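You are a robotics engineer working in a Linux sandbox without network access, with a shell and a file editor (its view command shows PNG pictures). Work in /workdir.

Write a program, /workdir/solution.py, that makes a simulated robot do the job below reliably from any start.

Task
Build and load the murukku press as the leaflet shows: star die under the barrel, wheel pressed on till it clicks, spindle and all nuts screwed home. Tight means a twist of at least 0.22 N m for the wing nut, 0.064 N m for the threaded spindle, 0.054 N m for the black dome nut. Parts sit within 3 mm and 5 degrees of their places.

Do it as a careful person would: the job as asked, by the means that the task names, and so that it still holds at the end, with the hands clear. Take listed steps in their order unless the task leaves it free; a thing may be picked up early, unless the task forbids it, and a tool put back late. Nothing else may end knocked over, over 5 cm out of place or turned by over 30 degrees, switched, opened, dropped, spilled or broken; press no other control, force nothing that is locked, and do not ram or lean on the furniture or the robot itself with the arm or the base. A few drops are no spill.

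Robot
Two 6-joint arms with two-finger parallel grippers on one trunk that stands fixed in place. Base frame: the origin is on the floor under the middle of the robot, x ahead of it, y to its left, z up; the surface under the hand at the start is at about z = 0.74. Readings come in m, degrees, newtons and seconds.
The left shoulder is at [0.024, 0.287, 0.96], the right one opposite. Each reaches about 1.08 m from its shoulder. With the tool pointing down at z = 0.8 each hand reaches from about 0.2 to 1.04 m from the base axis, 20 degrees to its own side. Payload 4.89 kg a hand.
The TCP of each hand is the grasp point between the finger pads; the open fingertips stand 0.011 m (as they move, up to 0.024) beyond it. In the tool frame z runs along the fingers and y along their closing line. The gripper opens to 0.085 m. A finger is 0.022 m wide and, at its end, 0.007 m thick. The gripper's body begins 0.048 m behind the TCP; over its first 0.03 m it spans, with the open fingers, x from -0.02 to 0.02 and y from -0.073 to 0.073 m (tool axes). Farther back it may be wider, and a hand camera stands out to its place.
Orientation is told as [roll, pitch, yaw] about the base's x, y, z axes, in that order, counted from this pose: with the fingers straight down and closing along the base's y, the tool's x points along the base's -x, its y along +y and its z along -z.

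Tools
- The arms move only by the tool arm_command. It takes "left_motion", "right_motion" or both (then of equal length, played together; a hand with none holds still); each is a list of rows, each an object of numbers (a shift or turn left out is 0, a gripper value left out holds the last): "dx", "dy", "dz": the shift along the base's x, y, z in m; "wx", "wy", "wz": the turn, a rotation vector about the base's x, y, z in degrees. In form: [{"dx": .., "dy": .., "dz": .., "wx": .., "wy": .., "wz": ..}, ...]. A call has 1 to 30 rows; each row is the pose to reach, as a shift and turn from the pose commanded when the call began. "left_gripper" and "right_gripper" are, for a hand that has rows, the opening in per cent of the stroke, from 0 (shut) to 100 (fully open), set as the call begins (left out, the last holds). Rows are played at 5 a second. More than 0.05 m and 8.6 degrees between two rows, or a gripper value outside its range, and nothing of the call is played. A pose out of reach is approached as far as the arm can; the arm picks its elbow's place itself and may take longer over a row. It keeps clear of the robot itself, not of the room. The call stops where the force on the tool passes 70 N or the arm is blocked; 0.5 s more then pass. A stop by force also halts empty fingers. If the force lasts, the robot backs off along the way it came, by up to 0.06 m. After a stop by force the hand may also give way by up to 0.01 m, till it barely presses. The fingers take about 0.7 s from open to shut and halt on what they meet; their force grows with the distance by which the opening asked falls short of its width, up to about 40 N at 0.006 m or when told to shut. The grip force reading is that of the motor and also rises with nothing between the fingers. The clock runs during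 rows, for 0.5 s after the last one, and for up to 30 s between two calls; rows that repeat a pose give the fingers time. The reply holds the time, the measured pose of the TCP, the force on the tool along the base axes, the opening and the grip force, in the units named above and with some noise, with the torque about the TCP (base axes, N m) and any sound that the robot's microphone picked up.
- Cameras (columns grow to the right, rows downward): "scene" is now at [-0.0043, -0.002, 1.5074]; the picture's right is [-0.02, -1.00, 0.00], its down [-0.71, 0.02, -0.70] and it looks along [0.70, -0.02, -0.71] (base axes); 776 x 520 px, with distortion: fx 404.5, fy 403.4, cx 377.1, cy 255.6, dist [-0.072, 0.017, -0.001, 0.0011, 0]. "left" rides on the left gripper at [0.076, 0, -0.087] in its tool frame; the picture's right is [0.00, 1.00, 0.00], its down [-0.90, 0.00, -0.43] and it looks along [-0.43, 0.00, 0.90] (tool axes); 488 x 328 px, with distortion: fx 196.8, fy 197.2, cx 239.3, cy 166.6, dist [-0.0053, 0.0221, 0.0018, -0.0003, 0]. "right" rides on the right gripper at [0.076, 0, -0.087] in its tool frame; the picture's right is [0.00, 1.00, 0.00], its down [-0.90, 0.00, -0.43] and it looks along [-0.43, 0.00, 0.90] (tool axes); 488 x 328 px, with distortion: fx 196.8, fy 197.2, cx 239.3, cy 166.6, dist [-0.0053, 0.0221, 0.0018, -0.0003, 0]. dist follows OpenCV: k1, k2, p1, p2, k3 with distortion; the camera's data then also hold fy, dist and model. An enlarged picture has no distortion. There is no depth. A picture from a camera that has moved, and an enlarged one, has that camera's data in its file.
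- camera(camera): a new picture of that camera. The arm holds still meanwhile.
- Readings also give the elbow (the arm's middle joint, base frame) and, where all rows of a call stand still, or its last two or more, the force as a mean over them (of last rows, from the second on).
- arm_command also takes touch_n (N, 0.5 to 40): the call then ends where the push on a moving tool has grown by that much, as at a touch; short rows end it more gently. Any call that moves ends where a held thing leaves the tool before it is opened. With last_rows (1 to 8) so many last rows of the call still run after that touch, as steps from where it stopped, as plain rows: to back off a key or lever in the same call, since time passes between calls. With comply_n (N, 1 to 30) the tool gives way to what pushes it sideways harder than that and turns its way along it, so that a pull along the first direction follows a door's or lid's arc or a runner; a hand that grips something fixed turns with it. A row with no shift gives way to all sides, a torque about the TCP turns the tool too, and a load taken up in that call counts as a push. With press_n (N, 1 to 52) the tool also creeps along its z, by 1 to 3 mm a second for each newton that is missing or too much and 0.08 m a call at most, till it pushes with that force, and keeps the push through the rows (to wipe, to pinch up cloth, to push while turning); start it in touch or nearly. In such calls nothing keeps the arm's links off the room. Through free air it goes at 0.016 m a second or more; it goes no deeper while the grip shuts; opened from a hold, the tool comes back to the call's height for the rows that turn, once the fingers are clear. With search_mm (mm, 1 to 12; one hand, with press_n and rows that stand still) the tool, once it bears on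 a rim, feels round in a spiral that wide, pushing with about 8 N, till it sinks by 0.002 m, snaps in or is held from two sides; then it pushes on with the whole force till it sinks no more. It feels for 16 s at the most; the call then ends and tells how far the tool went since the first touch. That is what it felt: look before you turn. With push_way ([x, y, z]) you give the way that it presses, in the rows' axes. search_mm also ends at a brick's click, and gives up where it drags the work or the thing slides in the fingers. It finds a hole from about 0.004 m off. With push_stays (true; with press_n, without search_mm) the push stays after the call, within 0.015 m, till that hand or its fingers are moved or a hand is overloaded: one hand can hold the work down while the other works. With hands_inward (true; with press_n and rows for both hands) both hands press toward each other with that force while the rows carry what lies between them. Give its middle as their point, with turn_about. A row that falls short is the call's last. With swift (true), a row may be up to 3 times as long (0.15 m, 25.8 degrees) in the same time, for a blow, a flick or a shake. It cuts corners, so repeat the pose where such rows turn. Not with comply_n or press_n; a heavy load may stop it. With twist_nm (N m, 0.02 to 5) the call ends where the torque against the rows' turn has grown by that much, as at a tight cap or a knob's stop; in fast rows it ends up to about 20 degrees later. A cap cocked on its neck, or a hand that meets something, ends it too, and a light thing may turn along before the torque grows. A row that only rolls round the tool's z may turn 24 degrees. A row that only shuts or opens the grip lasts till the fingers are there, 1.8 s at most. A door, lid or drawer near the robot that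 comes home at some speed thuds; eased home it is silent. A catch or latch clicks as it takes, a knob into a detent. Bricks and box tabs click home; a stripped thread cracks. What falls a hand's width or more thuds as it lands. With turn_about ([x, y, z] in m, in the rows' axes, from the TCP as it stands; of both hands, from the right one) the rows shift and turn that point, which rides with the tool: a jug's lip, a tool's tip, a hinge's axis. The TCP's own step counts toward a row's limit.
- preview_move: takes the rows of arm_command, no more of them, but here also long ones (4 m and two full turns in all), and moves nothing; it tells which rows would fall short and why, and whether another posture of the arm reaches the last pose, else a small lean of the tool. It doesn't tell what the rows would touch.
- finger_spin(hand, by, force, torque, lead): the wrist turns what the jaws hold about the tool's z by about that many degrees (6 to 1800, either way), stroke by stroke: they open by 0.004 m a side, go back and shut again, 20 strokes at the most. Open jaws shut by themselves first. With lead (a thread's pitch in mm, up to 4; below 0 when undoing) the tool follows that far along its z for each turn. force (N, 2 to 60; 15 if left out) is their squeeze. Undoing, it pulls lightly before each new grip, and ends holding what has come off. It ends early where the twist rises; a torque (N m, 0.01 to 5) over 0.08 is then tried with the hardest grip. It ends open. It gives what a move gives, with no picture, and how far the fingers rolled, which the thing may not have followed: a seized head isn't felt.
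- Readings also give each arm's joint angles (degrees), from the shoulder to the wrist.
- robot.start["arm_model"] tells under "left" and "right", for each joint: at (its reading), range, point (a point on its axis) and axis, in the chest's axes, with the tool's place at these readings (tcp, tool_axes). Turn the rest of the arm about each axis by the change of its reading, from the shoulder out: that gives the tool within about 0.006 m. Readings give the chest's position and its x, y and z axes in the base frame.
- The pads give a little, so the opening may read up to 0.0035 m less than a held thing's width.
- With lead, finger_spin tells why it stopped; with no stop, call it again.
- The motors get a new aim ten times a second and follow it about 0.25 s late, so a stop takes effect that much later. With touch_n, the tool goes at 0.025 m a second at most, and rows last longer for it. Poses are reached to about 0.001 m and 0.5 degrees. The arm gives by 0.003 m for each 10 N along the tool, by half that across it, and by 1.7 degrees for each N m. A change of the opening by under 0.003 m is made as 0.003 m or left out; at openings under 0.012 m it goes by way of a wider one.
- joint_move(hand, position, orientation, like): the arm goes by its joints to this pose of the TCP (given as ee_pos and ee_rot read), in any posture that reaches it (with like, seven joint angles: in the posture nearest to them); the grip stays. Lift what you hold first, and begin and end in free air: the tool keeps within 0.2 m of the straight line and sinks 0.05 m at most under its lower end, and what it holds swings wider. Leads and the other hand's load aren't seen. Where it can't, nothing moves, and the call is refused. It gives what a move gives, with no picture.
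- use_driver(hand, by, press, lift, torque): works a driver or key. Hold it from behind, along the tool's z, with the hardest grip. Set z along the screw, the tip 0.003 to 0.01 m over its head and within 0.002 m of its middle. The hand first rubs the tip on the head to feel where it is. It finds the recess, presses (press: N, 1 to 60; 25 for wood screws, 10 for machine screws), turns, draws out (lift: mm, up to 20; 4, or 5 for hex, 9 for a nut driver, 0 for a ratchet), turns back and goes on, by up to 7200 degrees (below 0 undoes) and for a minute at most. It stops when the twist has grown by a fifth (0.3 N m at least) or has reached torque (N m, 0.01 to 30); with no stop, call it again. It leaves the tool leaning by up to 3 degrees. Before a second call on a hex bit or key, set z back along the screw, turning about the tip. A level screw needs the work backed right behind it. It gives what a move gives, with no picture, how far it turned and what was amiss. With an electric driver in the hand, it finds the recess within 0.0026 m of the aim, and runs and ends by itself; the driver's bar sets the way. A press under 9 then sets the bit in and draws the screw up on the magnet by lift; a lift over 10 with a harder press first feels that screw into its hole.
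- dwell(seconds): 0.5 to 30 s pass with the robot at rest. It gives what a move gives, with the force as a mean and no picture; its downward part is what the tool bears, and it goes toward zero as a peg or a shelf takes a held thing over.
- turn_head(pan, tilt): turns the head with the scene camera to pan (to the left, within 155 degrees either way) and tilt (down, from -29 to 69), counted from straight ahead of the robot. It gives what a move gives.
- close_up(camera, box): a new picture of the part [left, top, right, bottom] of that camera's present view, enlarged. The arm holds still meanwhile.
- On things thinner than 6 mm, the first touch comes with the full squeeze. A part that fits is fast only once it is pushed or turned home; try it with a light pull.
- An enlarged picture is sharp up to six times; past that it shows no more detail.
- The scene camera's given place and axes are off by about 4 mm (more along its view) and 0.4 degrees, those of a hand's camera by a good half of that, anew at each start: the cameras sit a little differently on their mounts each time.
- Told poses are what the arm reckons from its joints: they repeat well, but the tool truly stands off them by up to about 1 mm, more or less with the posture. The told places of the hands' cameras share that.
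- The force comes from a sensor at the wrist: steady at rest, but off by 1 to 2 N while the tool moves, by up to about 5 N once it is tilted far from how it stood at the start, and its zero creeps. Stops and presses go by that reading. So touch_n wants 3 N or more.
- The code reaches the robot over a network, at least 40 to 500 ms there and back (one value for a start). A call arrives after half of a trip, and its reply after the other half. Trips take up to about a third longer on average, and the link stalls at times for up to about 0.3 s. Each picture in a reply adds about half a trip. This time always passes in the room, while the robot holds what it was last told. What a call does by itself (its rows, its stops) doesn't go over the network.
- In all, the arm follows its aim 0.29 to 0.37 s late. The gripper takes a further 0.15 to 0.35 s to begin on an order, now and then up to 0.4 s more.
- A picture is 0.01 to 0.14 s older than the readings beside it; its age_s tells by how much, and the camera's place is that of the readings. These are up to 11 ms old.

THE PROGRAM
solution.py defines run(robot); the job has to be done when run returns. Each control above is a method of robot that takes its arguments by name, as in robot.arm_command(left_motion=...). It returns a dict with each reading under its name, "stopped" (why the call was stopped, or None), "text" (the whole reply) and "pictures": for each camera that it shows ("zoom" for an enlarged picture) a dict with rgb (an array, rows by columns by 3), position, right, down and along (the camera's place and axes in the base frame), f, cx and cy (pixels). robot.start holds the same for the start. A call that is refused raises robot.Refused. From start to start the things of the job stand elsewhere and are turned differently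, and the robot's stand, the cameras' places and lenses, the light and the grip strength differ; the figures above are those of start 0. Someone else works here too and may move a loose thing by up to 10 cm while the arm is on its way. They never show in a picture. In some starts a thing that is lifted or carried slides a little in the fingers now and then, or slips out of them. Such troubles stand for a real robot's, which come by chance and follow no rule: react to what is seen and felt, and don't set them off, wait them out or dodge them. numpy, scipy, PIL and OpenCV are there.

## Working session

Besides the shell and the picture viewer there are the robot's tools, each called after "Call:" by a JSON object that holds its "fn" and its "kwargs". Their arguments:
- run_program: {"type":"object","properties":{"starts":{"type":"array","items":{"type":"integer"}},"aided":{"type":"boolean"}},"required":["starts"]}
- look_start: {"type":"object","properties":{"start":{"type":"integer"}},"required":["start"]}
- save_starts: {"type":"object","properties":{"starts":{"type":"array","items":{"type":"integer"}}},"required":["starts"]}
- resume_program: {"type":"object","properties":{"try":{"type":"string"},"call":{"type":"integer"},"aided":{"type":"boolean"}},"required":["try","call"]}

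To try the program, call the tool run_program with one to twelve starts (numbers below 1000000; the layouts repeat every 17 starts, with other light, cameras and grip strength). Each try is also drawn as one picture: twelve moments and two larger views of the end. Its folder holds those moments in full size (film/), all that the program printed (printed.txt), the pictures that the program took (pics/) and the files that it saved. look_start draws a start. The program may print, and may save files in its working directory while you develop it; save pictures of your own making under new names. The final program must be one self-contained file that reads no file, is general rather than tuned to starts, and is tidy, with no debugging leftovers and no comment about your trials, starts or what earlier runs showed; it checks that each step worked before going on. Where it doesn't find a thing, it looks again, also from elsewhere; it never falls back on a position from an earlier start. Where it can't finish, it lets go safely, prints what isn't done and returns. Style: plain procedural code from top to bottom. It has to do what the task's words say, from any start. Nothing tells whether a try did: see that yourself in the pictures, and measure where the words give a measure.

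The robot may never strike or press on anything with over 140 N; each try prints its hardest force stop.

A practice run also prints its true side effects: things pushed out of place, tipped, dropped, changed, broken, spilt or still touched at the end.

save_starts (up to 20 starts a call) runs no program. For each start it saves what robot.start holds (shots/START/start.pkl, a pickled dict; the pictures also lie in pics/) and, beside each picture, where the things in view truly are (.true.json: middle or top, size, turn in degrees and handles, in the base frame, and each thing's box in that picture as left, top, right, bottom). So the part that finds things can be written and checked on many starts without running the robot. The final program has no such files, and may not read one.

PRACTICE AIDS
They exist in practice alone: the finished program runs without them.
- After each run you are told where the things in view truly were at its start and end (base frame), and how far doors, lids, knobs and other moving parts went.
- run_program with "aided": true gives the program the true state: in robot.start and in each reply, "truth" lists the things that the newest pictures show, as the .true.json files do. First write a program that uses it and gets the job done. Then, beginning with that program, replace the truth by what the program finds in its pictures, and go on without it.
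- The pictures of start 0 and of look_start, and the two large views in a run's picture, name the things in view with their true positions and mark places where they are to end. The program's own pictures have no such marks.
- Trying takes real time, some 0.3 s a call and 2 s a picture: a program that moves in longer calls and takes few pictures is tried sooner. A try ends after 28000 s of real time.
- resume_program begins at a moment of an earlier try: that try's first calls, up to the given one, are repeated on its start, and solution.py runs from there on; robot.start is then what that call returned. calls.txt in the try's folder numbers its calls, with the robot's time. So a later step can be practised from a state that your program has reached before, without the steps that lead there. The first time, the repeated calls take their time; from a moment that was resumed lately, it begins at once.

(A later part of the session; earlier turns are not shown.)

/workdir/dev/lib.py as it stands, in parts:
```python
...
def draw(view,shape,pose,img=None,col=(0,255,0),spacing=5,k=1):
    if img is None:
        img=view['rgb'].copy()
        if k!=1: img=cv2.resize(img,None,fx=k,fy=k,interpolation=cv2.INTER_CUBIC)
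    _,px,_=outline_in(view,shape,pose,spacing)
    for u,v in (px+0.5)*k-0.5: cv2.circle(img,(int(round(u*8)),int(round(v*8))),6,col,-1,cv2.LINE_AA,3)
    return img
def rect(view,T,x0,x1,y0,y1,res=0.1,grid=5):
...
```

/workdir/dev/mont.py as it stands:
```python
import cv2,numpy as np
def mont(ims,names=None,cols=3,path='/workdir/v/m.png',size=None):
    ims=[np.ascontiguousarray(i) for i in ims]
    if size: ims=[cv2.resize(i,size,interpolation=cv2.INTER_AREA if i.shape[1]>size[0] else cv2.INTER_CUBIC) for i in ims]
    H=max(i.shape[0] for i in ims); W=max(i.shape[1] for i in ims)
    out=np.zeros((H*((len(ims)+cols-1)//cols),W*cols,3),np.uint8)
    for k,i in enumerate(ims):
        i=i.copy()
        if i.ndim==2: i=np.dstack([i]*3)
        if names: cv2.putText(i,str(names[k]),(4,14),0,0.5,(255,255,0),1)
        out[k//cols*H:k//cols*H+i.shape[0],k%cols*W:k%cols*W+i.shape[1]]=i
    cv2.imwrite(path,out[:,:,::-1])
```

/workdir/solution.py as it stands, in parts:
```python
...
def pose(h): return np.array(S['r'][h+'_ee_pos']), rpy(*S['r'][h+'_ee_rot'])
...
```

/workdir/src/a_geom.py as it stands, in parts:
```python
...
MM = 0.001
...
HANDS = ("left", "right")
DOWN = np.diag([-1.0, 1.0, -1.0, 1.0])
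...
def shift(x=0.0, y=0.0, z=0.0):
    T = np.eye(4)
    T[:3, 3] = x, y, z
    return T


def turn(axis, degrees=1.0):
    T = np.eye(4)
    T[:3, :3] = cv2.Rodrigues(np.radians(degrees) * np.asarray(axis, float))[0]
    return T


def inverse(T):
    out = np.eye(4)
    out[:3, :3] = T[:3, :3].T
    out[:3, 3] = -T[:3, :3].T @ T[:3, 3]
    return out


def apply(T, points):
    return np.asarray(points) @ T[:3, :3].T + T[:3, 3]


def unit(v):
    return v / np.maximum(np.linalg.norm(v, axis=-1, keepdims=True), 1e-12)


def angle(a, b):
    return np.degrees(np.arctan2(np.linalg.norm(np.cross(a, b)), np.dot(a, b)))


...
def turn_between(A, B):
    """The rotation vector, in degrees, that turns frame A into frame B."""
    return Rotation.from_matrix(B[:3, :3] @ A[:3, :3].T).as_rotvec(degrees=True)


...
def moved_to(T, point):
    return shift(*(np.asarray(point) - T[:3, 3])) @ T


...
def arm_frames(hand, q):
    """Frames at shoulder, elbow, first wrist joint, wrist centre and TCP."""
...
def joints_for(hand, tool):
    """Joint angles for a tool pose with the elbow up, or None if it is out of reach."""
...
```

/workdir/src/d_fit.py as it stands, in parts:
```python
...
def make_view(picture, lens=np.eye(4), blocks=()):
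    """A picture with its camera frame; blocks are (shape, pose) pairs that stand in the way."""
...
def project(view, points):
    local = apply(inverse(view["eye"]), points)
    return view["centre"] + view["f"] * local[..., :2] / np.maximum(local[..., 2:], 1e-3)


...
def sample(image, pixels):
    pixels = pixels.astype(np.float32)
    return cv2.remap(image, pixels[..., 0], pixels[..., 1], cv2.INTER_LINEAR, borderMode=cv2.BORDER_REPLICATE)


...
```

```bash
cd /workdir; cat > src/b_shapes.py <<'EOF'
# ---------------------------------------------------------------- shapes (given in mm)

def circle(radius, z, count, x=0.0, y=0.0):
    a = np.linspace(0, 2 * np.pi, count, endpoint=False)
    return np.c_[x + radius * np.cos(a), y + radius * np.sin(a), np.full(count, z)]


def ring(inner, outer, low, high, x=0.0, y=0.0, top=None):
    """A tube along z; top is its outer radius at the upper end if it tapers."""
    top = outer if top is None else top
    rims = {(outer, low), (top, high), (inner, low), (inner, high)}
    return {"ring": MM * np.array([x, y, inner, outer, top, low, high]),
            "circles": [MM * np.array([x, y, r, z]) for r, z in sorted(rims) if r > 0], "lines": [],
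            "loops": [MM * circle(r, z, 12 + 2 * int(outer), x, y) for r, z in ((outer, low), (top, high))]}


def prism(outline, low, high, pose=np.eye(4), corners=True):
    """A convex outline, counter-clockwise, raised from low to high."""
    under, over = (MM * np.c_[outline, np.full(len(outline), z)] for z in (low, high))
    normals = np.r_[unit(np.cross(np.roll(under, -1, 0) - under, Z)), [-Z, Z]] @ pose[:3, :3].T
    under, over = apply(pose, under), apply(pose, over)
    lines = [(loop[i - 1], loop[i]) for loop in (under, over) for i in range(len(loop))]
    return {"normals": normals, "offsets": np.sum(normals * np.r_[under, under[:1], over[:1]], 1),
            "circles": [], "lines": lines + (list(zip(under, over)) if corners else []), "loops": [under, over]}


def box(x0, x1, y0, y1, z0, z1, pose=np.eye(4)):
    return prism([(x0, y0), (x1, y0), (x1, y1), (x0, y1)], z0, z1, pose)


def marks(circles=(), lines=()):
    """Edges on a face: circles as (x, y, radius, z), lines as pairs of points."""
    return {"circles": [MM * np.array(c) for c in circles], "lines": [MM * np.array(ends) for ends in lines]}


def between(a, b, step):
    count = int(np.max(np.linalg.norm(b - a, axis=-1)) / step) + 2
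    return np.linspace(a, b, count).reshape(-1, 3)


def surface(shape, step=4 * MM):
    """Points all over the outside of the shape."""
    points = []
    for solid in shape:
        if "loops" in solid:
            under, over = solid["loops"]
            for i in range(len(under)):
                side = between(np.array([under[i - 1], over[i - 1]]), np.array([under[i], over[i]]), step)[2:]
                low, high = side[::2], side[1::2]
                points += [between(low, high, step), between(low, under.mean(0) + 0 * low, step),
                           between(high, over.mean(0) + 0 * high, step)]
    points = np.concatenate(points)
    return points[np.unique(np.round(points / (0.7 * step)), axis=0, return_index=True)[1]]


def hidden(shape, points, eye):
    """Which of the points the shape hides from the eye."""
    ray = eye - points
    ray[np.abs(ray) < 1e-9] = 1e-9
    out = np.zeros(len(points), bool)
    skin = 0.15 * MM
    for solid in shape:
        if "ring" in solid:
            x, y, inner, outer, top, low, high = solid["ring"]
            ends = (np.array([[low + skin], [high - skin]]) - points[:, 2]) / ray[:, 2]
            flat = points[:, :2] - (x, y)
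            a, b, c = np.sum(ray[:, :2] ** 2, 1), np.sum(flat * ray[:, :2], 1), np.sum(flat ** 2, 1)
            wall, bore = (np.sqrt(np.maximum(b * b - a * (c - r * r), 0))
                          for r in (min(outer, top) - skin, inner + skin))
            enter = np.maximum(np.maximum(ends.min(0), (-b - wall) / a), 0)
            leave = np.minimum(ends.max(0), (-b + wall) / a)
            out |= (enter < leave) & ~((inner > 0) & (enter >= (-b - bore) / a) & (leave <= (-b + bore) / a))
        elif "normals" in solid:
            slope = ray @ solid["normals"].T + 1e-12
            cross = (solid["offsets"] - skin - points @ solid["normals"].T) / slope
            enter = np.maximum(np.where(slope < 0, cross, 0).max(1), 0)
            out |= enter < np.where(slope > 0, cross, 1).min(1)
    return out


def limbs(solid, eye):
    """The two straight outlines of a ring as the eye sees it."""
    x, y, _, outer, top, low, high = solid["ring"]
    to_eye = eye - (x, y, low)
    facing = (outer + (top - outer) * to_eye[2] / (high - low)) / max(np.hypot(*to_eye[:2]), 1e-9)
    angles = np.arctan2(to_eye[1], to_eye[0]) + np.arccos(np.clip(facing, -1, 1)) * np.array([-1, 1])
    return [[(x + r * np.cos(a), y + r * np.sin(a), z) for r, z in ((outer, low), (top, high))]
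            for a in angles if abs(facing) < 0.95]


def edge_points(shape, eye, step):
    """Points and directions along the edges and outlines of the shape that the eye sees."""
    points, ways = [], []
    for solid in shape:
        for x, y, radius, z in solid["circles"]:
            points.append(circle(radius, z, int(2 * np.pi * radius / step) + 1, x, y))
            ways.append(np.cross(Z, points[-1] - (x, y, z)) / radius)
        for a, b in np.array(solid["lines"] + (limbs(solid, eye) if "ring" in solid else [])):
            count = int(np.linalg.norm(b - a) / step + 0.6)
            points.append(a + np.outer((np.arange(count) + 0.5) / max(count, 1), b - a))
            ways.append(np.tile(unit(b - a), (count, 1)))
    points, ways = np.concatenate(points), np.concatenate(ways)
    seen = ~hidden(shape, points, eye)
    return points[seen], ways[seen]


EOF
cat > dev/coll.py <<'EOF'
import pickle
def run(robot):
    now=dict(robot.start); out={}
    def call(name,**k):
        r=getattr(robot,name)(**k)
        if 'left_ee_pos' in r: now.update(r)
        return r
    def tool(h):
        T=np.eye(4); T[:3,:3]=Rotation.from_euler('xyz',now[h+'_ee_rot'],degrees=True).as_matrix(); return shift(*now[h+'_ee_pos'])@T@DOWN
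    def go(h,G,grip=None):
        q0=np.delete(now[h+'_joint angles'],2); q1=joints_for(h,G); A=tool(h)
        n=int(max(np.abs(q1-q0)[3:].max()/7,np.abs(q1-q0)[:3].max()/2.5,np.linalg.norm(G[:3,3]-A[:3,3])/0.035,np.linalg.norm(turn_between(A,G))/7))+1
        P=[moved_to(arm_frames(h,q0+(q1-q0)*i/n)[-1],A[:3,3]+(G[:3,3]-A[:3,3])*i/n) for i in range(1,n+1)]+[G]
        for k in range(0,len(P),18):
            A=tool(h)
            a={h+'_motion':[dict(zip(('dx','dy','dz','wx','wy','wz'),map(float,np.r_[p[:3,3]-A[:3,3],turn_between(A,p)]))) for p in P[k:k+18]]}
            if grip is not None: a[h+'_gripper']=grip
            r=call('arm_command',**a)
            if r['stopped']: print('STOP',r['stopped'])
    CAM=np.array([[0,-.9027,-.4302,.0756],[1,0,0,0],[0,-.4302,.9027,-.0874],[0,0,0,1]])
    def shot(h,name,box):
        p=call('close_up',camera=h,box=[int(round(b)) for b in box])['pictures']['zoom']
        if h!='scene': p['tool']=tool(h); p['w']=now[h+'_width']
        out[name]=p
    def zoom(h,name,P,rad):
        l=apply(inverse(tool(h)@CAM),P); u,v=239.3+196.8*l[0]/l[2],166.6+197.2*l[1]/l[2]; s=rad*197/l[2]
        shot(h,name,[max(0,u-1.49*s),max(0,v-s),min(487,u+1.49*s),min(327,v+s)])
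    def look(P,yaw,pitch,d):
        R=turn(Z,yaw)@turn(Y,pitch)@DOWN
        return moved_to(R,np.array(P)-(R@CAM)[:3,2]*d-(R@CAM)[:3,3])
    th=[]
    def note(r):
        for t in r['truth']['things'] if isinstance(r['truth'],dict) else r['truth']:
            if not any(t['name']==o['name'] and np.allclose(t['centre'],o['centre'],atol=0.004) for o in th): th.append(t)
    note(robot.start)
    for h in HANDS:
        shot(h,h+'_fa',[95,185,215,265]); shot(h,h+'_fb',[270,185,390,265])
    go('left',shift(.42,.55,1.12)@DOWN); go('right',shift(.42,-.55,1.12)@DOWN)
    note(call('camera',camera='scene'))
    B=np.array([t for t in th if 'bridge' in t['name']][0]['centre'])+[.04,-.295,-.021]
    sc=robot.start['pictures']['scene']
    def sp(P):
        d=np.array(P)-sc['position']; return np.array([sc['cx']+sc['f']*(d@sc['right'])/(d@sc['along']),sc['cy']+sc['f']*(d@sc['down'])/(d@sc['along'])])
    for i,y in enumerate((.38,0,-.38)):
        U=np.array([sp(B+[a,y+b,0]) for a in (-.29,.22) for b in (-.2,.2)])
        shot('scene',f'scene{i}',np.r_[np.maximum(U.min(0),0),np.minimum(U.max(0),(775,519))])
    shot('scene','leaflet',np.r_[np.maximum(sp(B+[.3,.55,.3]),0),sp(B+[.1,-.15,0])])
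    for h,s in (('left',1),('right',-1)):
        for i,y in enumerate((.42,.14)):
            go(h,moved_to(DOWN,B+[-.13,s*y,.31]))
            zoom(h,f'{h}_survey{i}',B+[-.05,s*y,0],0.19)
            note(call('camera',camera=h))
        for i,(yaw,pitch) in enumerate(((0,-10),(-s*90,0),(s*60,-5),(-s*160,10))):
            G=look(B+[0,0,.05],yaw,pitch,.36)
            if joints_for(h,G) is not None: go(h,G); zoom(h,f'{h}_base{i}',B+[0,0,.05],0.11)
        go(h,moved_to(DOWN,B+[-.2,s*.15,.28]))
        for k,t in enumerate(sorted(th,key=lambda t:s*t['centre'][1])):
            P=np.array(t['centre'])
            if (P[1]>B[1])!=(h=='left') or 'sleeve' in t['name'] and k%2 or 'washer' in t['name'] and k%2: continue
            got=[]
            for yaw,pitch in ((0,15),(0,5),(0,-5),(0,-15),(40,-10),(-40,-10),(20,-25),(-20,-25),(40,-35),(-40,-35)):
                for d in (.26,.3,.36,.42):
                    G=look(P,yaw,pitch,d); a=(G@CAM)[:3,2]
                    near=abs(G[1,3]-B[1])<.2 and G[0,3]>B[0]-.12
                    if joints_for(h,G) is not None and G[2,3]>(.97 if near else .89) and len(got)<2 and all(angle(a,g)>24 for g in got):
                        go(h,G); zoom(h,f"{t['name']}|{k}|{h}|{len(got)}",P,np.linalg.norm(t['size'])/2*0.8+0.012); got.append(a)
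                        out[f"{t['name']}|{k}|{h}|{len(got)-1}"]['truth']=t
            go(h,tool(h)) if False else None
        go(h,shift(.42,s*.55,1.12)@DOWN)
    out['things']=th; out['B']=B
    print([t['name'] for t in th])
    pickle.dump(out,open('data.pkl','wb'))
EOF
cat src/a_geom.py dev/coll.py > solution.py
```

```text
(no output)
```

Call:
{"fn": "run_program", "kwargs": {"starts": [0], "aided": true}}

```text
start 0: the program ran to its end; ended at 244 s after 122 calls; force stops 0; side effects: none; picture: runs/006_start0/film.png
truly, at the start (base frame, m): catch pan middle [0.639, 0.227, 0.767], turned 93.0 degrees; brass star die middle [0.596, -0.018, 0.758], turned -88.0 degrees; spare steel die middle [0.699, 0.103, 0.758], turned 6.0 degrees; spare steel die middle [0.793, -0.435, 0.756], turned 137.0 degrees; brass barrel middle [0.775, 0.423, 0.783], turned -137.0 degrees; dough log middle [0.604, 0.371, 0.77], turned -42.0 degrees; piston middle [0.904, 0.127, 0.77], turned -93.0 degrees; green bridge bar middle [0.765, 0.295, 0.773], turned -90.0 degrees; pillar sleeve middle [0.865, -0.21, 0.794], turned -90.0 degrees; thick washer middle [0.785, -0.21, 0.763], turned -90.0 degrees; pillar sleeve middle [0.865, -0.265, 0.794], turned -90.0 degrees; thick washer middle [0.785, -0.265, 0.763], turned -90.0 degrees; wing nut middle [0.601, -0.318, 0.76], turned 54.0 degrees; wing nut middle [0.718, -0.395, 0.76], turned -171.0 degrees; threaded spindle middle [0.856, -0.307, 0.763], turned -17.0 degrees; red hand wheel middle [0.597, -0.182, 0.761], turned -10.0 degrees
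truly, at the end (base frame, m): catch pan middle [0.639, 0.227, 0.767], turned 93.0 degrees; brass star die middle [0.596, -0.018, 0.758], turned -88.0 degrees; spare steel die middle [0.699, 0.103, 0.758], turned 6.0 degrees; spare steel die middle [0.793, -0.435, 0.756], turned 137.0 degrees; brass barrel middle [0.775, 0.423, 0.783], turned -137.0 degrees; dough log middle [0.604, 0.371, 0.77], turned -42.0 degrees; piston middle [0.904, 0.127, 0.77], turned -93.0 degrees; green bridge bar middle [0.765, 0.295, 0.773], turned -90.0 degrees; pillar sleeve middle [0.865, -0.21, 0.794], turned -90.0 degrees; thick washer middle [0.785, -0.21, 0.763], turned -90.0 degrees; pillar sleeve middle [0.865, -0.265, 0.794], turned -90.0 degrees; thick washer middle [0.785, -0.265, 0.763], turned -90.0 degrees; wing nut middle [0.601, -0.318, 0.76], turned 54.0 degrees; wing nut middle [0.718, -0.395, 0.76], turned -171.0 degrees; threaded spindle middle [0.856, -0.307, 0.763], turned -17.0 degrees; red hand wheel middle [0.597, -0.182, 0.761], turned -10.0 degrees
['catch pan', 'brass star die', 'spare steel die', 'spare steel die', 'brass barrel', 'dough log', 'piston', 'green bridge bar', 'pillar sleeve', 'thick washer', 'pillar sleeve', 'thick washer', 'wing nut', 'wing nut', 'threaded spindle', 'red hand wheel']
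```

```bash
cd /workdir; cat > /tmp/t.py <<'EOF'
exec(open('/workdir/dev/lib.py').read())
d=pickle.load(open('/workdir/runs/006_start0/data.pkl','rb'))
k=[k for k in d if 'survey' in k or 'base' in k]
mont([d[n]['rgb'] for n in k],k,3,'/workdir/v/m1.png')
EOF
python3 /tmp/t.py
```

```text
(no output)
```

View /workdir/v/m1.png

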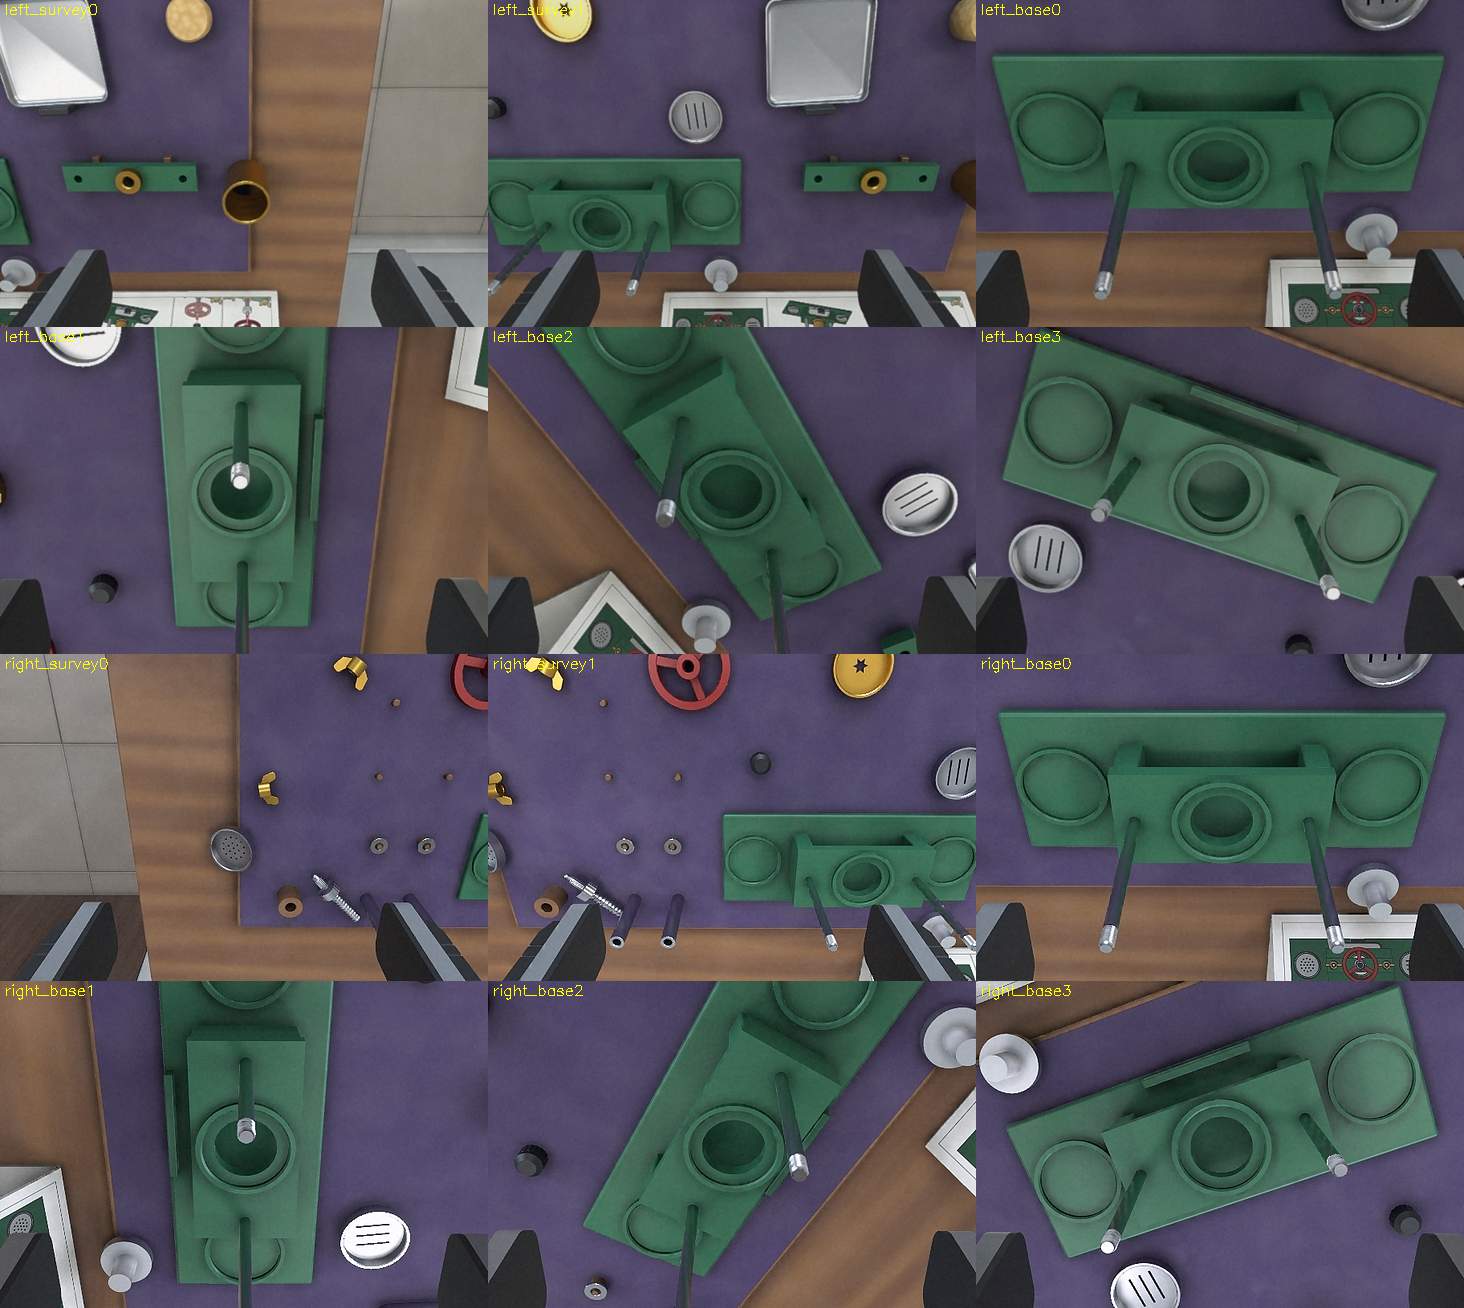

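```bash
cd /workdir; python3 - <<'EOF'
s=open('dev/coll.py').read()
s=s.replace("""            go(h,moved_to(DOWN,B+[-.13,s*y,.31]))
            zoom(h,f'{h}_survey{i}',B+[-.05,s*y,0],0.19)
""","""            go(h,moved_to(turn(Y,-4)@DOWN,B+[-.135,s*y,.33]))
            for j,(xa,xb) in enumerate(((-.3,-.05),(-.1,.2))):
                l=apply(inverse(tool(h)@CAM),np.array([B+[a,s*y+b,0] for a in (xa,xb) for b in (-.2,.2)])); U=np.c_[239.3+196.8*l[:,0]/l[:,2],166.6+197.2*l[:,1]/l[:,2]]
                shot(h,f'{h}_survey{i}{j}',np.r_[np.maximum(U.min(0),0),np.minimum(U.max(0),(487,327))])
""")
s=s.replace("    print([t['name'] for t in th])\n","")
open('dev/coll.py','w').write(s)
EOF
cat src/a_geom.py dev/coll.py > solution.py
```

```text
(no output)
```

Call:
{"fn": "run_program", "kwargs": {"starts": [1,2,3,4,5,7,8,10], "aided": true}}

```text
start 1: the program ran to its end; ended at 234 s after 117 calls; force stops 0; side effects: none; picture: runs/007_start1/film.png
truly, at the start (base frame, m): catch pan middle [0.688, 0.488, 0.766], turned -94.0 degrees; brass star die middle [0.653, 0.02, 0.758], turned -73.0 degrees; spare steel die middle [0.749, 0.275, 0.758], turned 8.0 degrees; spare steel die middle [0.719, -0.393, 0.754], turned 90.0 degrees; brass barrel middle [0.928, 0.533, 0.764], turned 173.0 degrees; dough log middle [0.758, 0.112, 0.77], turned -177.0 degrees; piston middle [0.666, 0.195, 0.77], turned 13.0 degrees; green bridge bar middle [0.815, 0.345, 0.773], turned -90.0 degrees; pillar sleeve middle [0.915, -0.16, 0.794], turned -90.0 degrees; thick washer middle [0.835, -0.16, 0.763], turned -90.0 degrees; pillar sleeve middle [0.915, -0.215, 0.794], turned -90.0 degrees; thick washer middle [0.835, -0.215, 0.763], turned -90.0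 degrees; wing nut middle [0.904, -0.261, 0.76], turned -22.0 degrees; wing nut middle [0.687, -0.138, 0.76], turned -161.0 degrees; threaded spindle middle [0.819, -0.271, 0.763], turned -38.0 degrees; red hand wheel middle [0.829, -0.388, 0.759], turned 167.0 degrees
truly, at the end (base frame, m): catch pan middle [0.688, 0.488, 0.766], turned -94.0 degrees; brass star die middle [0.653, 0.02, 0.758], turned -73.0 degrees; spare steel die middle [0.749, 0.275, 0.758], turned 8.0 degrees; spare steel die middle [0.719, -0.393, 0.754], turned 90.0 degrees; brass barrel middle [0.928, 0.533, 0.764], turned 173.0 degrees; dough log middle [0.758, 0.112, 0.77], turned -177.0 degrees; piston middle [0.666, 0.195, 0.77], turned 13.0 degrees; green bridge bar middle [0.815, 0.345, 0.773], turned -90.0 degrees; pillar sleeve middle [0.915, -0.16, 0.794], turned -90.0 degrees; thick washer middle [0.835, -0.16, 0.763], turned -90.0 degrees; pillar sleeve middle [0.915, -0.215, 0.794], turned -90.0 degrees; thick washer middle [0.835, -0.215, 0.763], turned -90.0 degrees; wing nut middle [0.904, -0.261, 0.76], turned -22.0 degrees; wing nut middle [0.687, -0.138, 0.76], turned -161.0 degrees; threaded spindle middle [0.819, -0.271, 0.763], turned -38.0 degrees; red hand wheel middle [0.829, -0.388, 0.759], turned 167.0 degrees

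start 2: the program ran to its end; ended at 229 s after 120 calls; force stops 0; side effects: none; picture: runs/007_start2/film.png
truly, at the start (base frame, m): catch pan middle [0.578, 0.239, 0.767], turned 36.0 degrees; brass star die middle [0.64, -0.073, 0.758], turned -142.0 degrees; spare steel die middle [0.559, 0.082, 0.758], turned -38.0 degrees; spare steel die middle [0.608, -0.294, 0.758], turned 113.0 degrees; brass barrel middle [0.684, 0.365, 0.783], turned -107.0 degrees; dough log middle [0.772, 0.415, 0.759], turned 178.0 degrees; piston middle [0.884, -0.042, 0.764], turned 160.0 degrees; green bridge bar middle [0.715, 0.245, 0.773], turned -90.0 degrees; pillar sleeve middle [0.815, -0.26, 0.794], turned -90.0 degrees; thick washer middle [0.735, -0.26, 0.763], turned -90.0 degrees; pillar sleeve middle [0.815, -0.315, 0.794], turned -90.0 degrees; thick washer middle [0.735, -0.315, 0.763], turned -90.0 degrees; wing nut middle [0.556, -0.223, 0.76], turned 57.0 degrees; wing nut middle [0.864, -0.293, 0.76], turned 152.0 degrees; threaded spindle middle [0.775, -0.299, 0.763], turned -90.0 degrees; red hand wheel middle [0.715, -0.474, 0.761], turned -159.0 degrees
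truly, at the end (base frame, m): catch pan middle [0.578, 0.239, 0.767], turned 36.0 degrees; brass star die middle [0.64, -0.073, 0.758], turned -142.0 degrees; spare steel die middle [0.559, 0.082, 0.758], turned -38.0 degrees; spare steel die middle [0.608, -0.294, 0.758], turned 113.0 degrees; brass barrel middle [0.684, 0.365, 0.783], turned -107.0 degrees; dough log middle [0.772, 0.415, 0.759], turned 178.0 degrees; piston middle [0.884, -0.042, 0.764], turned 160.0 degrees; green bridge bar middle [0.715, 0.245, 0.773], turned -90.0 degrees; pillar sleeve middle [0.815, -0.26, 0.794], turned -90.0 degrees; thick washer middle [0.735, -0.26, 0.763], turned -90.0 degrees; pillar sleeve middle [0.815, -0.315, 0.794], turned -90.0 degrees; thick washer middle [0.735, -0.315, 0.763], turned -90.0 degrees; wing nut middle [0.556, -0.223, 0.76], turned 57.0 degrees; wing nut middle [0.864, -0.293, 0.76], turned 152.0 degrees; threaded spindle middle [0.775, -0.299, 0.763], turned -90.0 degrees; red hand wheel middle [0.715, -0.474, 0.761], turned -159.0 degrees

start 3: the program ran to its end; ended at 219 s after 121 calls; force stops 0; side effects: none; picture: runs/007_start3/film.png
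truly, at the start (base frame, m): catch pan middle [0.588, 0.35, 0.767], turned 178.0 degrees; brass star die middle [0.549, 0.2, 0.758], turned 57.0 degrees; spare steel die middle [0.595, 0.036, 0.758], turned -178.0 degrees; spare steel die middle [0.639, -0.097, 0.758], turned -49.0 degrees; brass barrel middle [0.805, 0.37, 0.783], turned -90.0 degrees; dough log middle [0.778, 0.473, 0.759], turned 4.0 degrees; piston middle [0.809, 0.288, 0.77], turned -165.0 degrees; green bridge bar middle [0.715, 0.295, 0.773], turned -90.0 degrees; pillar sleeve middle [0.815, -0.21, 0.794], turned -90.0 degrees; thick washer middle [0.735, -0.21, 0.763], turned -90.0 degrees; pillar sleeve middle [0.815, -0.265, 0.794], turned -90.0 degrees; thick washer middle [0.735, -0.265, 0.763], turned -90.0 degrees; wing nut middle [0.85, -0.262, 0.76], turned 125.0 degrees; wing nut middle [0.776, -0.442, 0.749], turned -68.0 degrees; threaded spindle middle [0.715, -0.337, 0.763], turned -50.0 degrees; red hand wheel middle [0.65, -0.435, 0.76], turned 7.0 degrees
truly, at the end (base frame, m): catch pan middle [0.588, 0.35, 0.767], turned 178.0 degrees; brass star die middle [0.549, 0.2, 0.758], turned 57.0 degrees; spare steel die middle [0.595, 0.036, 0.758], turned -178.0 degrees; spare steel die middle [0.639, -0.097, 0.758], turned -49.0 degrees; brass barrel middle [0.805, 0.37, 0.783], turned -90.0 degrees; dough log middle [0.778, 0.473, 0.759], turned 4.0 degrees; piston middle [0.809, 0.288, 0.77], turned -165.0 degrees; green bridge bar middle [0.715, 0.295, 0.773], turned -90.0 degrees; pillar sleeve middle [0.815, -0.21, 0.794], turned -90.0 degrees; thick washer middle [0.735, -0.21, 0.763], turned -90.0 degrees; pillar sleeve middle [0.815, -0.265, 0.794], turned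 -90.0 degrees; thick washer middle [0.735, -0.265, 0.763], turned -90.0 degrees; wing nut middle [0.85, -0.262, 0.76], turned 125.0 degrees; wing nut middle [0.776, -0.442, 0.749], turned -68.0 degrees; threaded spindle middle [0.715, -0.337, 0.763], turned -50.0 degrees; red hand wheel middle [0.65, -0.435, 0.76], turned 7.0 degrees

start 4: the program ran to its end; ended at 205 s after 109 calls; force stops 0; side effects: none; picture: runs/007_start4/film.png
truly, at the start (base frame, m): catch pan middle [0.719, 0.427, 0.767], turned -82.0 degrees; brass star die middle [0.922, 0.29, 0.758], turned 3.0 degrees; spare steel die middle [0.729, 0.138, 0.758], turned 18.0 degrees; spare steel die middle [0.655, -0.194, 0.758], turned -131.0 degrees; brass barrel middle [0.864, 0.419, 0.783], turned 50.0 degrees; dough log middle [0.726, 0.047, 0.77], turned -68.0 degrees; piston middle [0.984, 0.005, 0.764], turned -25.0 degrees; green bridge bar middle [0.815, 0.295, 0.773], turned -90.0 degrees; pillar sleeve middle [0.915, -0.21, 0.794], turned -90.0 degrees; thick washer middle [0.835, -0.21, 0.763], turned -90.0 degrees; pillar sleeve middle [0.915, -0.265, 0.794], turned -90.0 degrees; thick washer middle [0.835, -0.265, 0.763], turned -90.0 degrees; wing nut middle [0.665, 0.052, 0.76], turned -152.0 degrees; wing nut middle [0.677, -0.047, 0.76], turned 133.0 degrees; threaded spindle middle [0.743, -0.192, 0.765], turned 138.0 degrees; red hand wheel middle [0.757, -0.332, 0.761], turned 147.0 degrees
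truly, at the end (base frame, m): catch pan middle [0.719, 0.427, 0.767], turned -82.0 degrees; brass star die middle [0.922, 0.29, 0.758], turned 3.0 degrees; spare steel die middle [0.729, 0.138, 0.758], turned 18.0 degrees; spare steel die middle [0.655, -0.194, 0.758], turned -131.0 degrees; brass barrel middle [0.864, 0.419, 0.783], turned 50.0 degrees; dough log middle [0.726, 0.047, 0.77], turned -68.0 degrees; piston middle [0.984, 0.005, 0.764], turned -25.0 degrees; green bridge bar middle [0.815, 0.295, 0.773], turned -90.0 degrees; pillar sleeve middle [0.915, -0.21, 0.794], turned -90.0 degrees; thick washer middle [0.835, -0.21, 0.763], turned -90.0 degrees; pillar sleeve middle [0.915, -0.265, 0.794], turned -90.0 degrees; thick washer middle [0.835, -0.265, 0.763], turned -90.0 degrees; wing nut middle [0.665, 0.052, 0.76], turned -152.0 degrees; wing nut middle [0.677, -0.047, 0.76], turned 133.0 degrees; threaded spindle middle [0.743, -0.192, 0.765], turned 138.0 degrees; red hand wheel middle [0.757, -0.332, 0.761], turned 147.0 degrees

start 5: the program ran to its end; ended at 252 s after 120 calls; force stops 0; side effects: none; picture: runs/007_start5/film.png
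truly, at the start (base frame, m): catch pan middle [0.655, 0.491, 0.765], turned 71.0 degrees; brass star die middle [0.579, 0.323, 0.758], turned 16.0 degrees; spare steel die middle [0.642, 0.012, 0.758], turned -2.0 degrees; spare steel die middle [0.596, -0.337, 0.758], turned 138.0 degrees; brass barrel middle [0.884, 0.254, 0.783], turned -109.0 degrees; dough log middle [0.657, 0.205, 0.77], turned 130.0 degrees; piston middle [0.864, 0.339, 0.77], turned -120.0 degrees; green bridge bar middle [0.765, 0.345, 0.773], turned -90.0 degrees; pillar sleeve middle [0.865, -0.16, 0.794], turned -90.0 degrees; thick washer middle [0.785, -0.16, 0.763], turned -90.0 degrees; pillar sleeve middle [0.865, -0.215, 0.794], turned -90.0 degrees; thick washer middle [0.785, -0.215, 0.763], turned -90.0 degrees; wing nut middle [0.904, -0.224, 0.76], turned -113.0 degrees; wing nut middle [0.566, -0.257, 0.75], turned 140.0 degrees; threaded spindle middle [0.895, -0.103, 0.763], turned -87.0 degrees; red hand wheel middle [0.717, -0.322, 0.761], turned 29.0 degrees
truly, at the end (base frame, m): catch pan middle [0.655, 0.491, 0.765], turned 71.0 degrees; brass star die middle [0.579, 0.323, 0.758], turned 16.0 degrees; spare steel die middle [0.642, 0.012, 0.758], turned -2.0 degrees; spare steel die middle [0.596, -0.337, 0.758], turned 138.0 degrees; brass barrel middle [0.884, 0.254, 0.783], turned -109.0 degrees; dough log middle [0.657, 0.205, 0.77], turned 130.0 degrees; piston middle [0.864, 0.339, 0.77], turned -120.0 degrees; green bridge bar middle [0.765, 0.345, 0.773], turned -90.0 degrees; pillar sleeve middle [0.865, -0.16, 0.794], turned -90.0 degrees; thick washer middle [0.785, -0.16, 0.763], turned -90.0 degrees; pillar sleeve middle [0.865, -0.215, 0.794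], turned -90.0 degrees; thick washer middle [0.785, -0.215, 0.763], turned -90.0 degrees; wing nut middle [0.904, -0.224, 0.76], turned -113.0 degrees; wing nut middle [0.566, -0.257, 0.75], turned 140.0 degrees; threaded spindle middle [0.895, -0.103, 0.763], turned -87.0 degrees; red hand wheel middle [0.717, -0.322, 0.761], turned 29.0 degrees

start 7: the program ran to its end; ended at 198 s after 111 calls; force stops 0; side effects: none; picture: runs/007_start7/film.png
truly, at the start (base frame, m): catch pan middle [0.699, 0.433, 0.767], turned 127.0 degrees; brass star die middle [0.701, 0.023, 0.758], turned -141.0 degrees; spare steel die middle [0.677, 0.24, 0.758], turned -105.0 degrees; spare steel die middle [0.885, -0.437, 0.756], turned -6.0 degrees; brass barrel middle [0.92, 0.401, 0.783], turned -153.0 degrees; dough log middle [0.842, 0.428, 0.77], turned 172.0 degrees; piston middle [0.915, 0.294, 0.77], turned 48.0 degrees; green bridge bar middle [0.815, 0.295, 0.773], turned -90.0 degrees; pillar sleeve middle [0.915, -0.21, 0.794], turned -90.0 degrees; thick washer middle [0.835, -0.21, 0.763], turned -90.0 degrees; pillar sleeve middle [0.915, -0.265, 0.794], turned -90.0 degrees; thick washer middle [0.835, -0.265, 0.763], turned -90.0 degrees; wing nut middle [0.733, -0.046, 0.76], turned -177.0 degrees; wing nut middle [0.641, -0.229, 0.76], turned -23.0 degrees; threaded spindle middle [0.979, -0.407, 0.756], turned 16.0 degrees; red hand wheel middle [0.681, -0.441, 0.758], turned 63.0 degrees
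truly, at the end (base frame, m): catch pan middle [0.699, 0.433, 0.767], turned 127.0 degrees; brass star die middle [0.701, 0.023, 0.758], turned -141.0 degrees; spare steel die middle [0.677, 0.24, 0.758], turned -105.0 degrees; spare steel die middle [0.885, -0.437, 0.756], turned -6.0 degrees; brass barrel middle [0.92, 0.401, 0.783], turned -153.0 degrees; dough log middle [0.842, 0.428, 0.77], turned 172.0 degrees; piston middle [0.915, 0.294, 0.77], turned 48.0 degrees; green bridge bar middle [0.815, 0.295, 0.773], turned -90.0 degrees; pillar sleeve middle [0.915, -0.21, 0.794], turned -90.0 degrees; thick washer middle [0.835, -0.21, 0.763], turned -90.0 degrees; pillar sleeve middle [0.915, -0.265, 0.794], turned -90.0 degrees; thick washer middle [0.835, -0.265, 0.763], turned -90.0 degrees; wing nut middle [0.733, -0.046, 0.76], turned -177.0 degrees; wing nut middle [0.641, -0.229, 0.76], turned -23.0 degrees; threaded spindle middle [0.979, -0.407, 0.756], turned 16.0 degrees; red hand wheel middle [0.681, -0.441, 0.758], turned 63.0 degrees

start 8: the program ran to its end; ended at 237 s after 121 calls; force stops 0; side effects: none; picture: runs/007_start8/film.png
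truly, at the start (base frame, m): catch pan middle [0.531, 0.462, 0.767], turned 68.0 degrees; brass star die middle [0.659, 0.484, 0.757], turned 71.0 degrees; spare steel die middle [0.568, -0.003, 0.758], turned 78.0 degrees; spare steel die middle [0.484, -0.096, 0.758], turned 19.0 degrees; brass barrel middle [0.78, 0.403, 0.783], turned 106.0 degrees; dough log middle [0.603, 0.245, 0.77], turned 15.0 degrees; piston middle [0.478, 0.151, 0.77], turned 157.0 degrees; green bridge bar middle [0.665, 0.345, 0.773], turned -90.0 degrees; pillar sleeve middle [0.765, -0.16, 0.794], turned -90.0 degrees; thick washer middle [0.685, -0.16, 0.763], turned -90.0 degrees; pillar sleeve middle [0.765, -0.215, 0.794], turned -90.0 degrees; thick washer middle [0.685, -0.215, 0.763], turned -90.0 degrees; wing nut middle [0.815, -0.059, 0.76], turned 68.0 degrees; wing nut middle [0.542, -0.262, 0.76], turned -26.0 degrees; threaded spindle middle [0.797, -0.274, 0.763], turned -169.0 degrees; red hand wheel middle [0.645, -0.315, 0.761], turned -90.0 degrees
truly, at the end (base frame, m): catch pan middle [0.531, 0.462, 0.767], turned 68.0 degrees; brass star die middle [0.659, 0.484, 0.757], turned 71.0 degrees; spare steel die middle [0.568, -0.003, 0.758], turned 78.0 degrees; spare steel die middle [0.484, -0.096, 0.758], turned 19.0 degrees; brass barrel middle [0.78, 0.403, 0.783], turned 106.0 degrees; dough log middle [0.603, 0.245, 0.77], turned 15.0 degrees; piston middle [0.478, 0.151, 0.77], turned 157.0 degrees; green bridge bar middle [0.665, 0.345, 0.773], turned -90.0 degrees; pillar sleeve middle [0.765, -0.16, 0.794], turned -90.0 degrees; thick washer middle [0.685, -0.16, 0.763], turned -90.0 degrees; pillar sleeve middle [0.765, -0.215, 0.794], turned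 -90.0 degrees; thick washer middle [0.685, -0.215, 0.763], turned -90.0 degrees; wing nut middle [0.815, -0.059, 0.76], turned 68.0 degrees; wing nut middle [0.542, -0.262, 0.76], turned -26.0 degrees; threaded spindle middle [0.797, -0.274, 0.763], turned -169.0 degrees; red hand wheel middle [0.645, -0.315, 0.761], turned -90.0 degrees

start 10: the program ran to its end; ended at 217 s after 119 calls; force stops 0; side effects: none; picture: runs/007_start10/film.png
truly, at the start (base frame, m): catch pan middle [0.542, 0.478, 0.767], turned -47.0 degrees; brass star die middle [0.481, 0.208, 0.758], turned 19.0 degrees; spare steel die middle [0.583, 0.153, 0.758], turned -143.0 degrees; spare steel die middle [0.545, -0.313, 0.758], turned 76.0 degrees; brass barrel middle [0.568, 0.359, 0.783], turned -87.0 degrees; dough log middle [0.796, 0.392, 0.77], turned 38.0 degrees; piston middle [0.529, 0.282, 0.77], turned -4.0 degrees; green bridge bar middle [0.665, 0.395, 0.773], turned -90.0 degrees; pillar sleeve middle [0.765, -0.11, 0.794], turned -90.0 degrees; thick washer middle [0.685, -0.11, 0.763], turned -90.0 degrees; pillar sleeve middle [0.765, -0.165, 0.794], turned -90.0 degrees; thick washer middle [0.685, -0.165, 0.763], turned -90.0 degrees; wing nut middle [0.827, -0.112, 0.75], turned -110.0 degrees; wing nut middle [0.79, 0.037, 0.76], turned 125.0 degrees; threaded spindle middle [0.488, -0.227, 0.762], turned 110.0 degrees; red hand wheel middle [0.677, -0.333, 0.761], turned -38.0 degrees
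truly, at the end (base frame, m): catch pan middle [0.542, 0.478, 0.767], turned -47.0 degrees; brass star die middle [0.481, 0.208, 0.758], turned 19.0 degrees; spare steel die middle [0.583, 0.153, 0.758], turned -143.0 degrees; spare steel die middle [0.545, -0.313, 0.758], turned 76.0 degrees; brass barrel middle [0.568, 0.359, 0.783], turned -87.0 degrees; dough log middle [0.796, 0.392, 0.77], turned 38.0 degrees; piston middle [0.529, 0.282, 0.77], turned -4.0 degrees; green bridge bar middle [0.665, 0.395, 0.773], turned -90.0 degrees; pillar sleeve middle [0.765, -0.11, 0.794], turned -90.0 degrees; thick washer middle [0.685, -0.11, 0.763], turned -90.0 degrees; pillar sleeve middle [0.765, -0.165, 0.794], turned -90.0 degrees; thick washer middle [0.685, -0.165, 0.763], turned -90.0 degrees; wing nut middle [0.827, -0.112, 0.75], turned -110.0 degrees; wing nut middle [0.79, 0.037, 0.76], turned 125.0 degrees; threaded spindle middle [0.488, -0.227, 0.762], turned 110.0 degrees; red hand wheel middle [0.677, -0.333, 0.761], turned -38.0 degrees
```

```bash
cd /workdir; df -h /workdir | tail -1; du -sh runs; cat > /tmp/t.py <<'EOF'
exec(open('/workdir/dev/lib.py').read())
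ims=[];names=[]
for s in (1,2,3,5,7,8,10):
    d=pickle.load(open(f'/workdir/runs/007_start{s}/data.pkl','rb')); B=d['B']
    xs=np.arange(.2,-.3,-.0016); ys=np.arange(.58,-.58,-.0016)
    P=np.stack(np.broadcast_arrays(xs[:,None],ys[None,:],0.006+0*xs[:,None]),-1)+B
    for keys in ([k for k in d if 'survey' in k],[k for k in d if k.startswith('scene')]):
        best=np.full(P.shape[:2],1e9); im=np.zeros(P.shape[:2]+(3,),np.uint8)
        for k in keys:
            v=make_view(d[k]); px=project(v,P); ok=np.all((px>0)&(px<np.array(v['rgb'].shape[1::-1])-1),-1)
            c=np.abs(P[...,1]-v['eye'][1,3])+1e3*~ok
            if 'tool' in d[k]:
                l=apply(inverse(v['eye']),P); c+=1e2*((l[...,1]/l[...,2]>0.17)&(np.abs(l[...,0]/l[...,2])>0.26))
            m=c<best; best[m]=c[m]; im[m]=sample(v['rgb'],px)[m]
        ims.append(im); names.append(s)
mont(ims[:10],names[:10],2,'/workdir/v/m1.png')
EOF
python3 /tmp/t.py
```

```text
/dev/vda        252G  1.9G   80G   3% /
461M	runs
```

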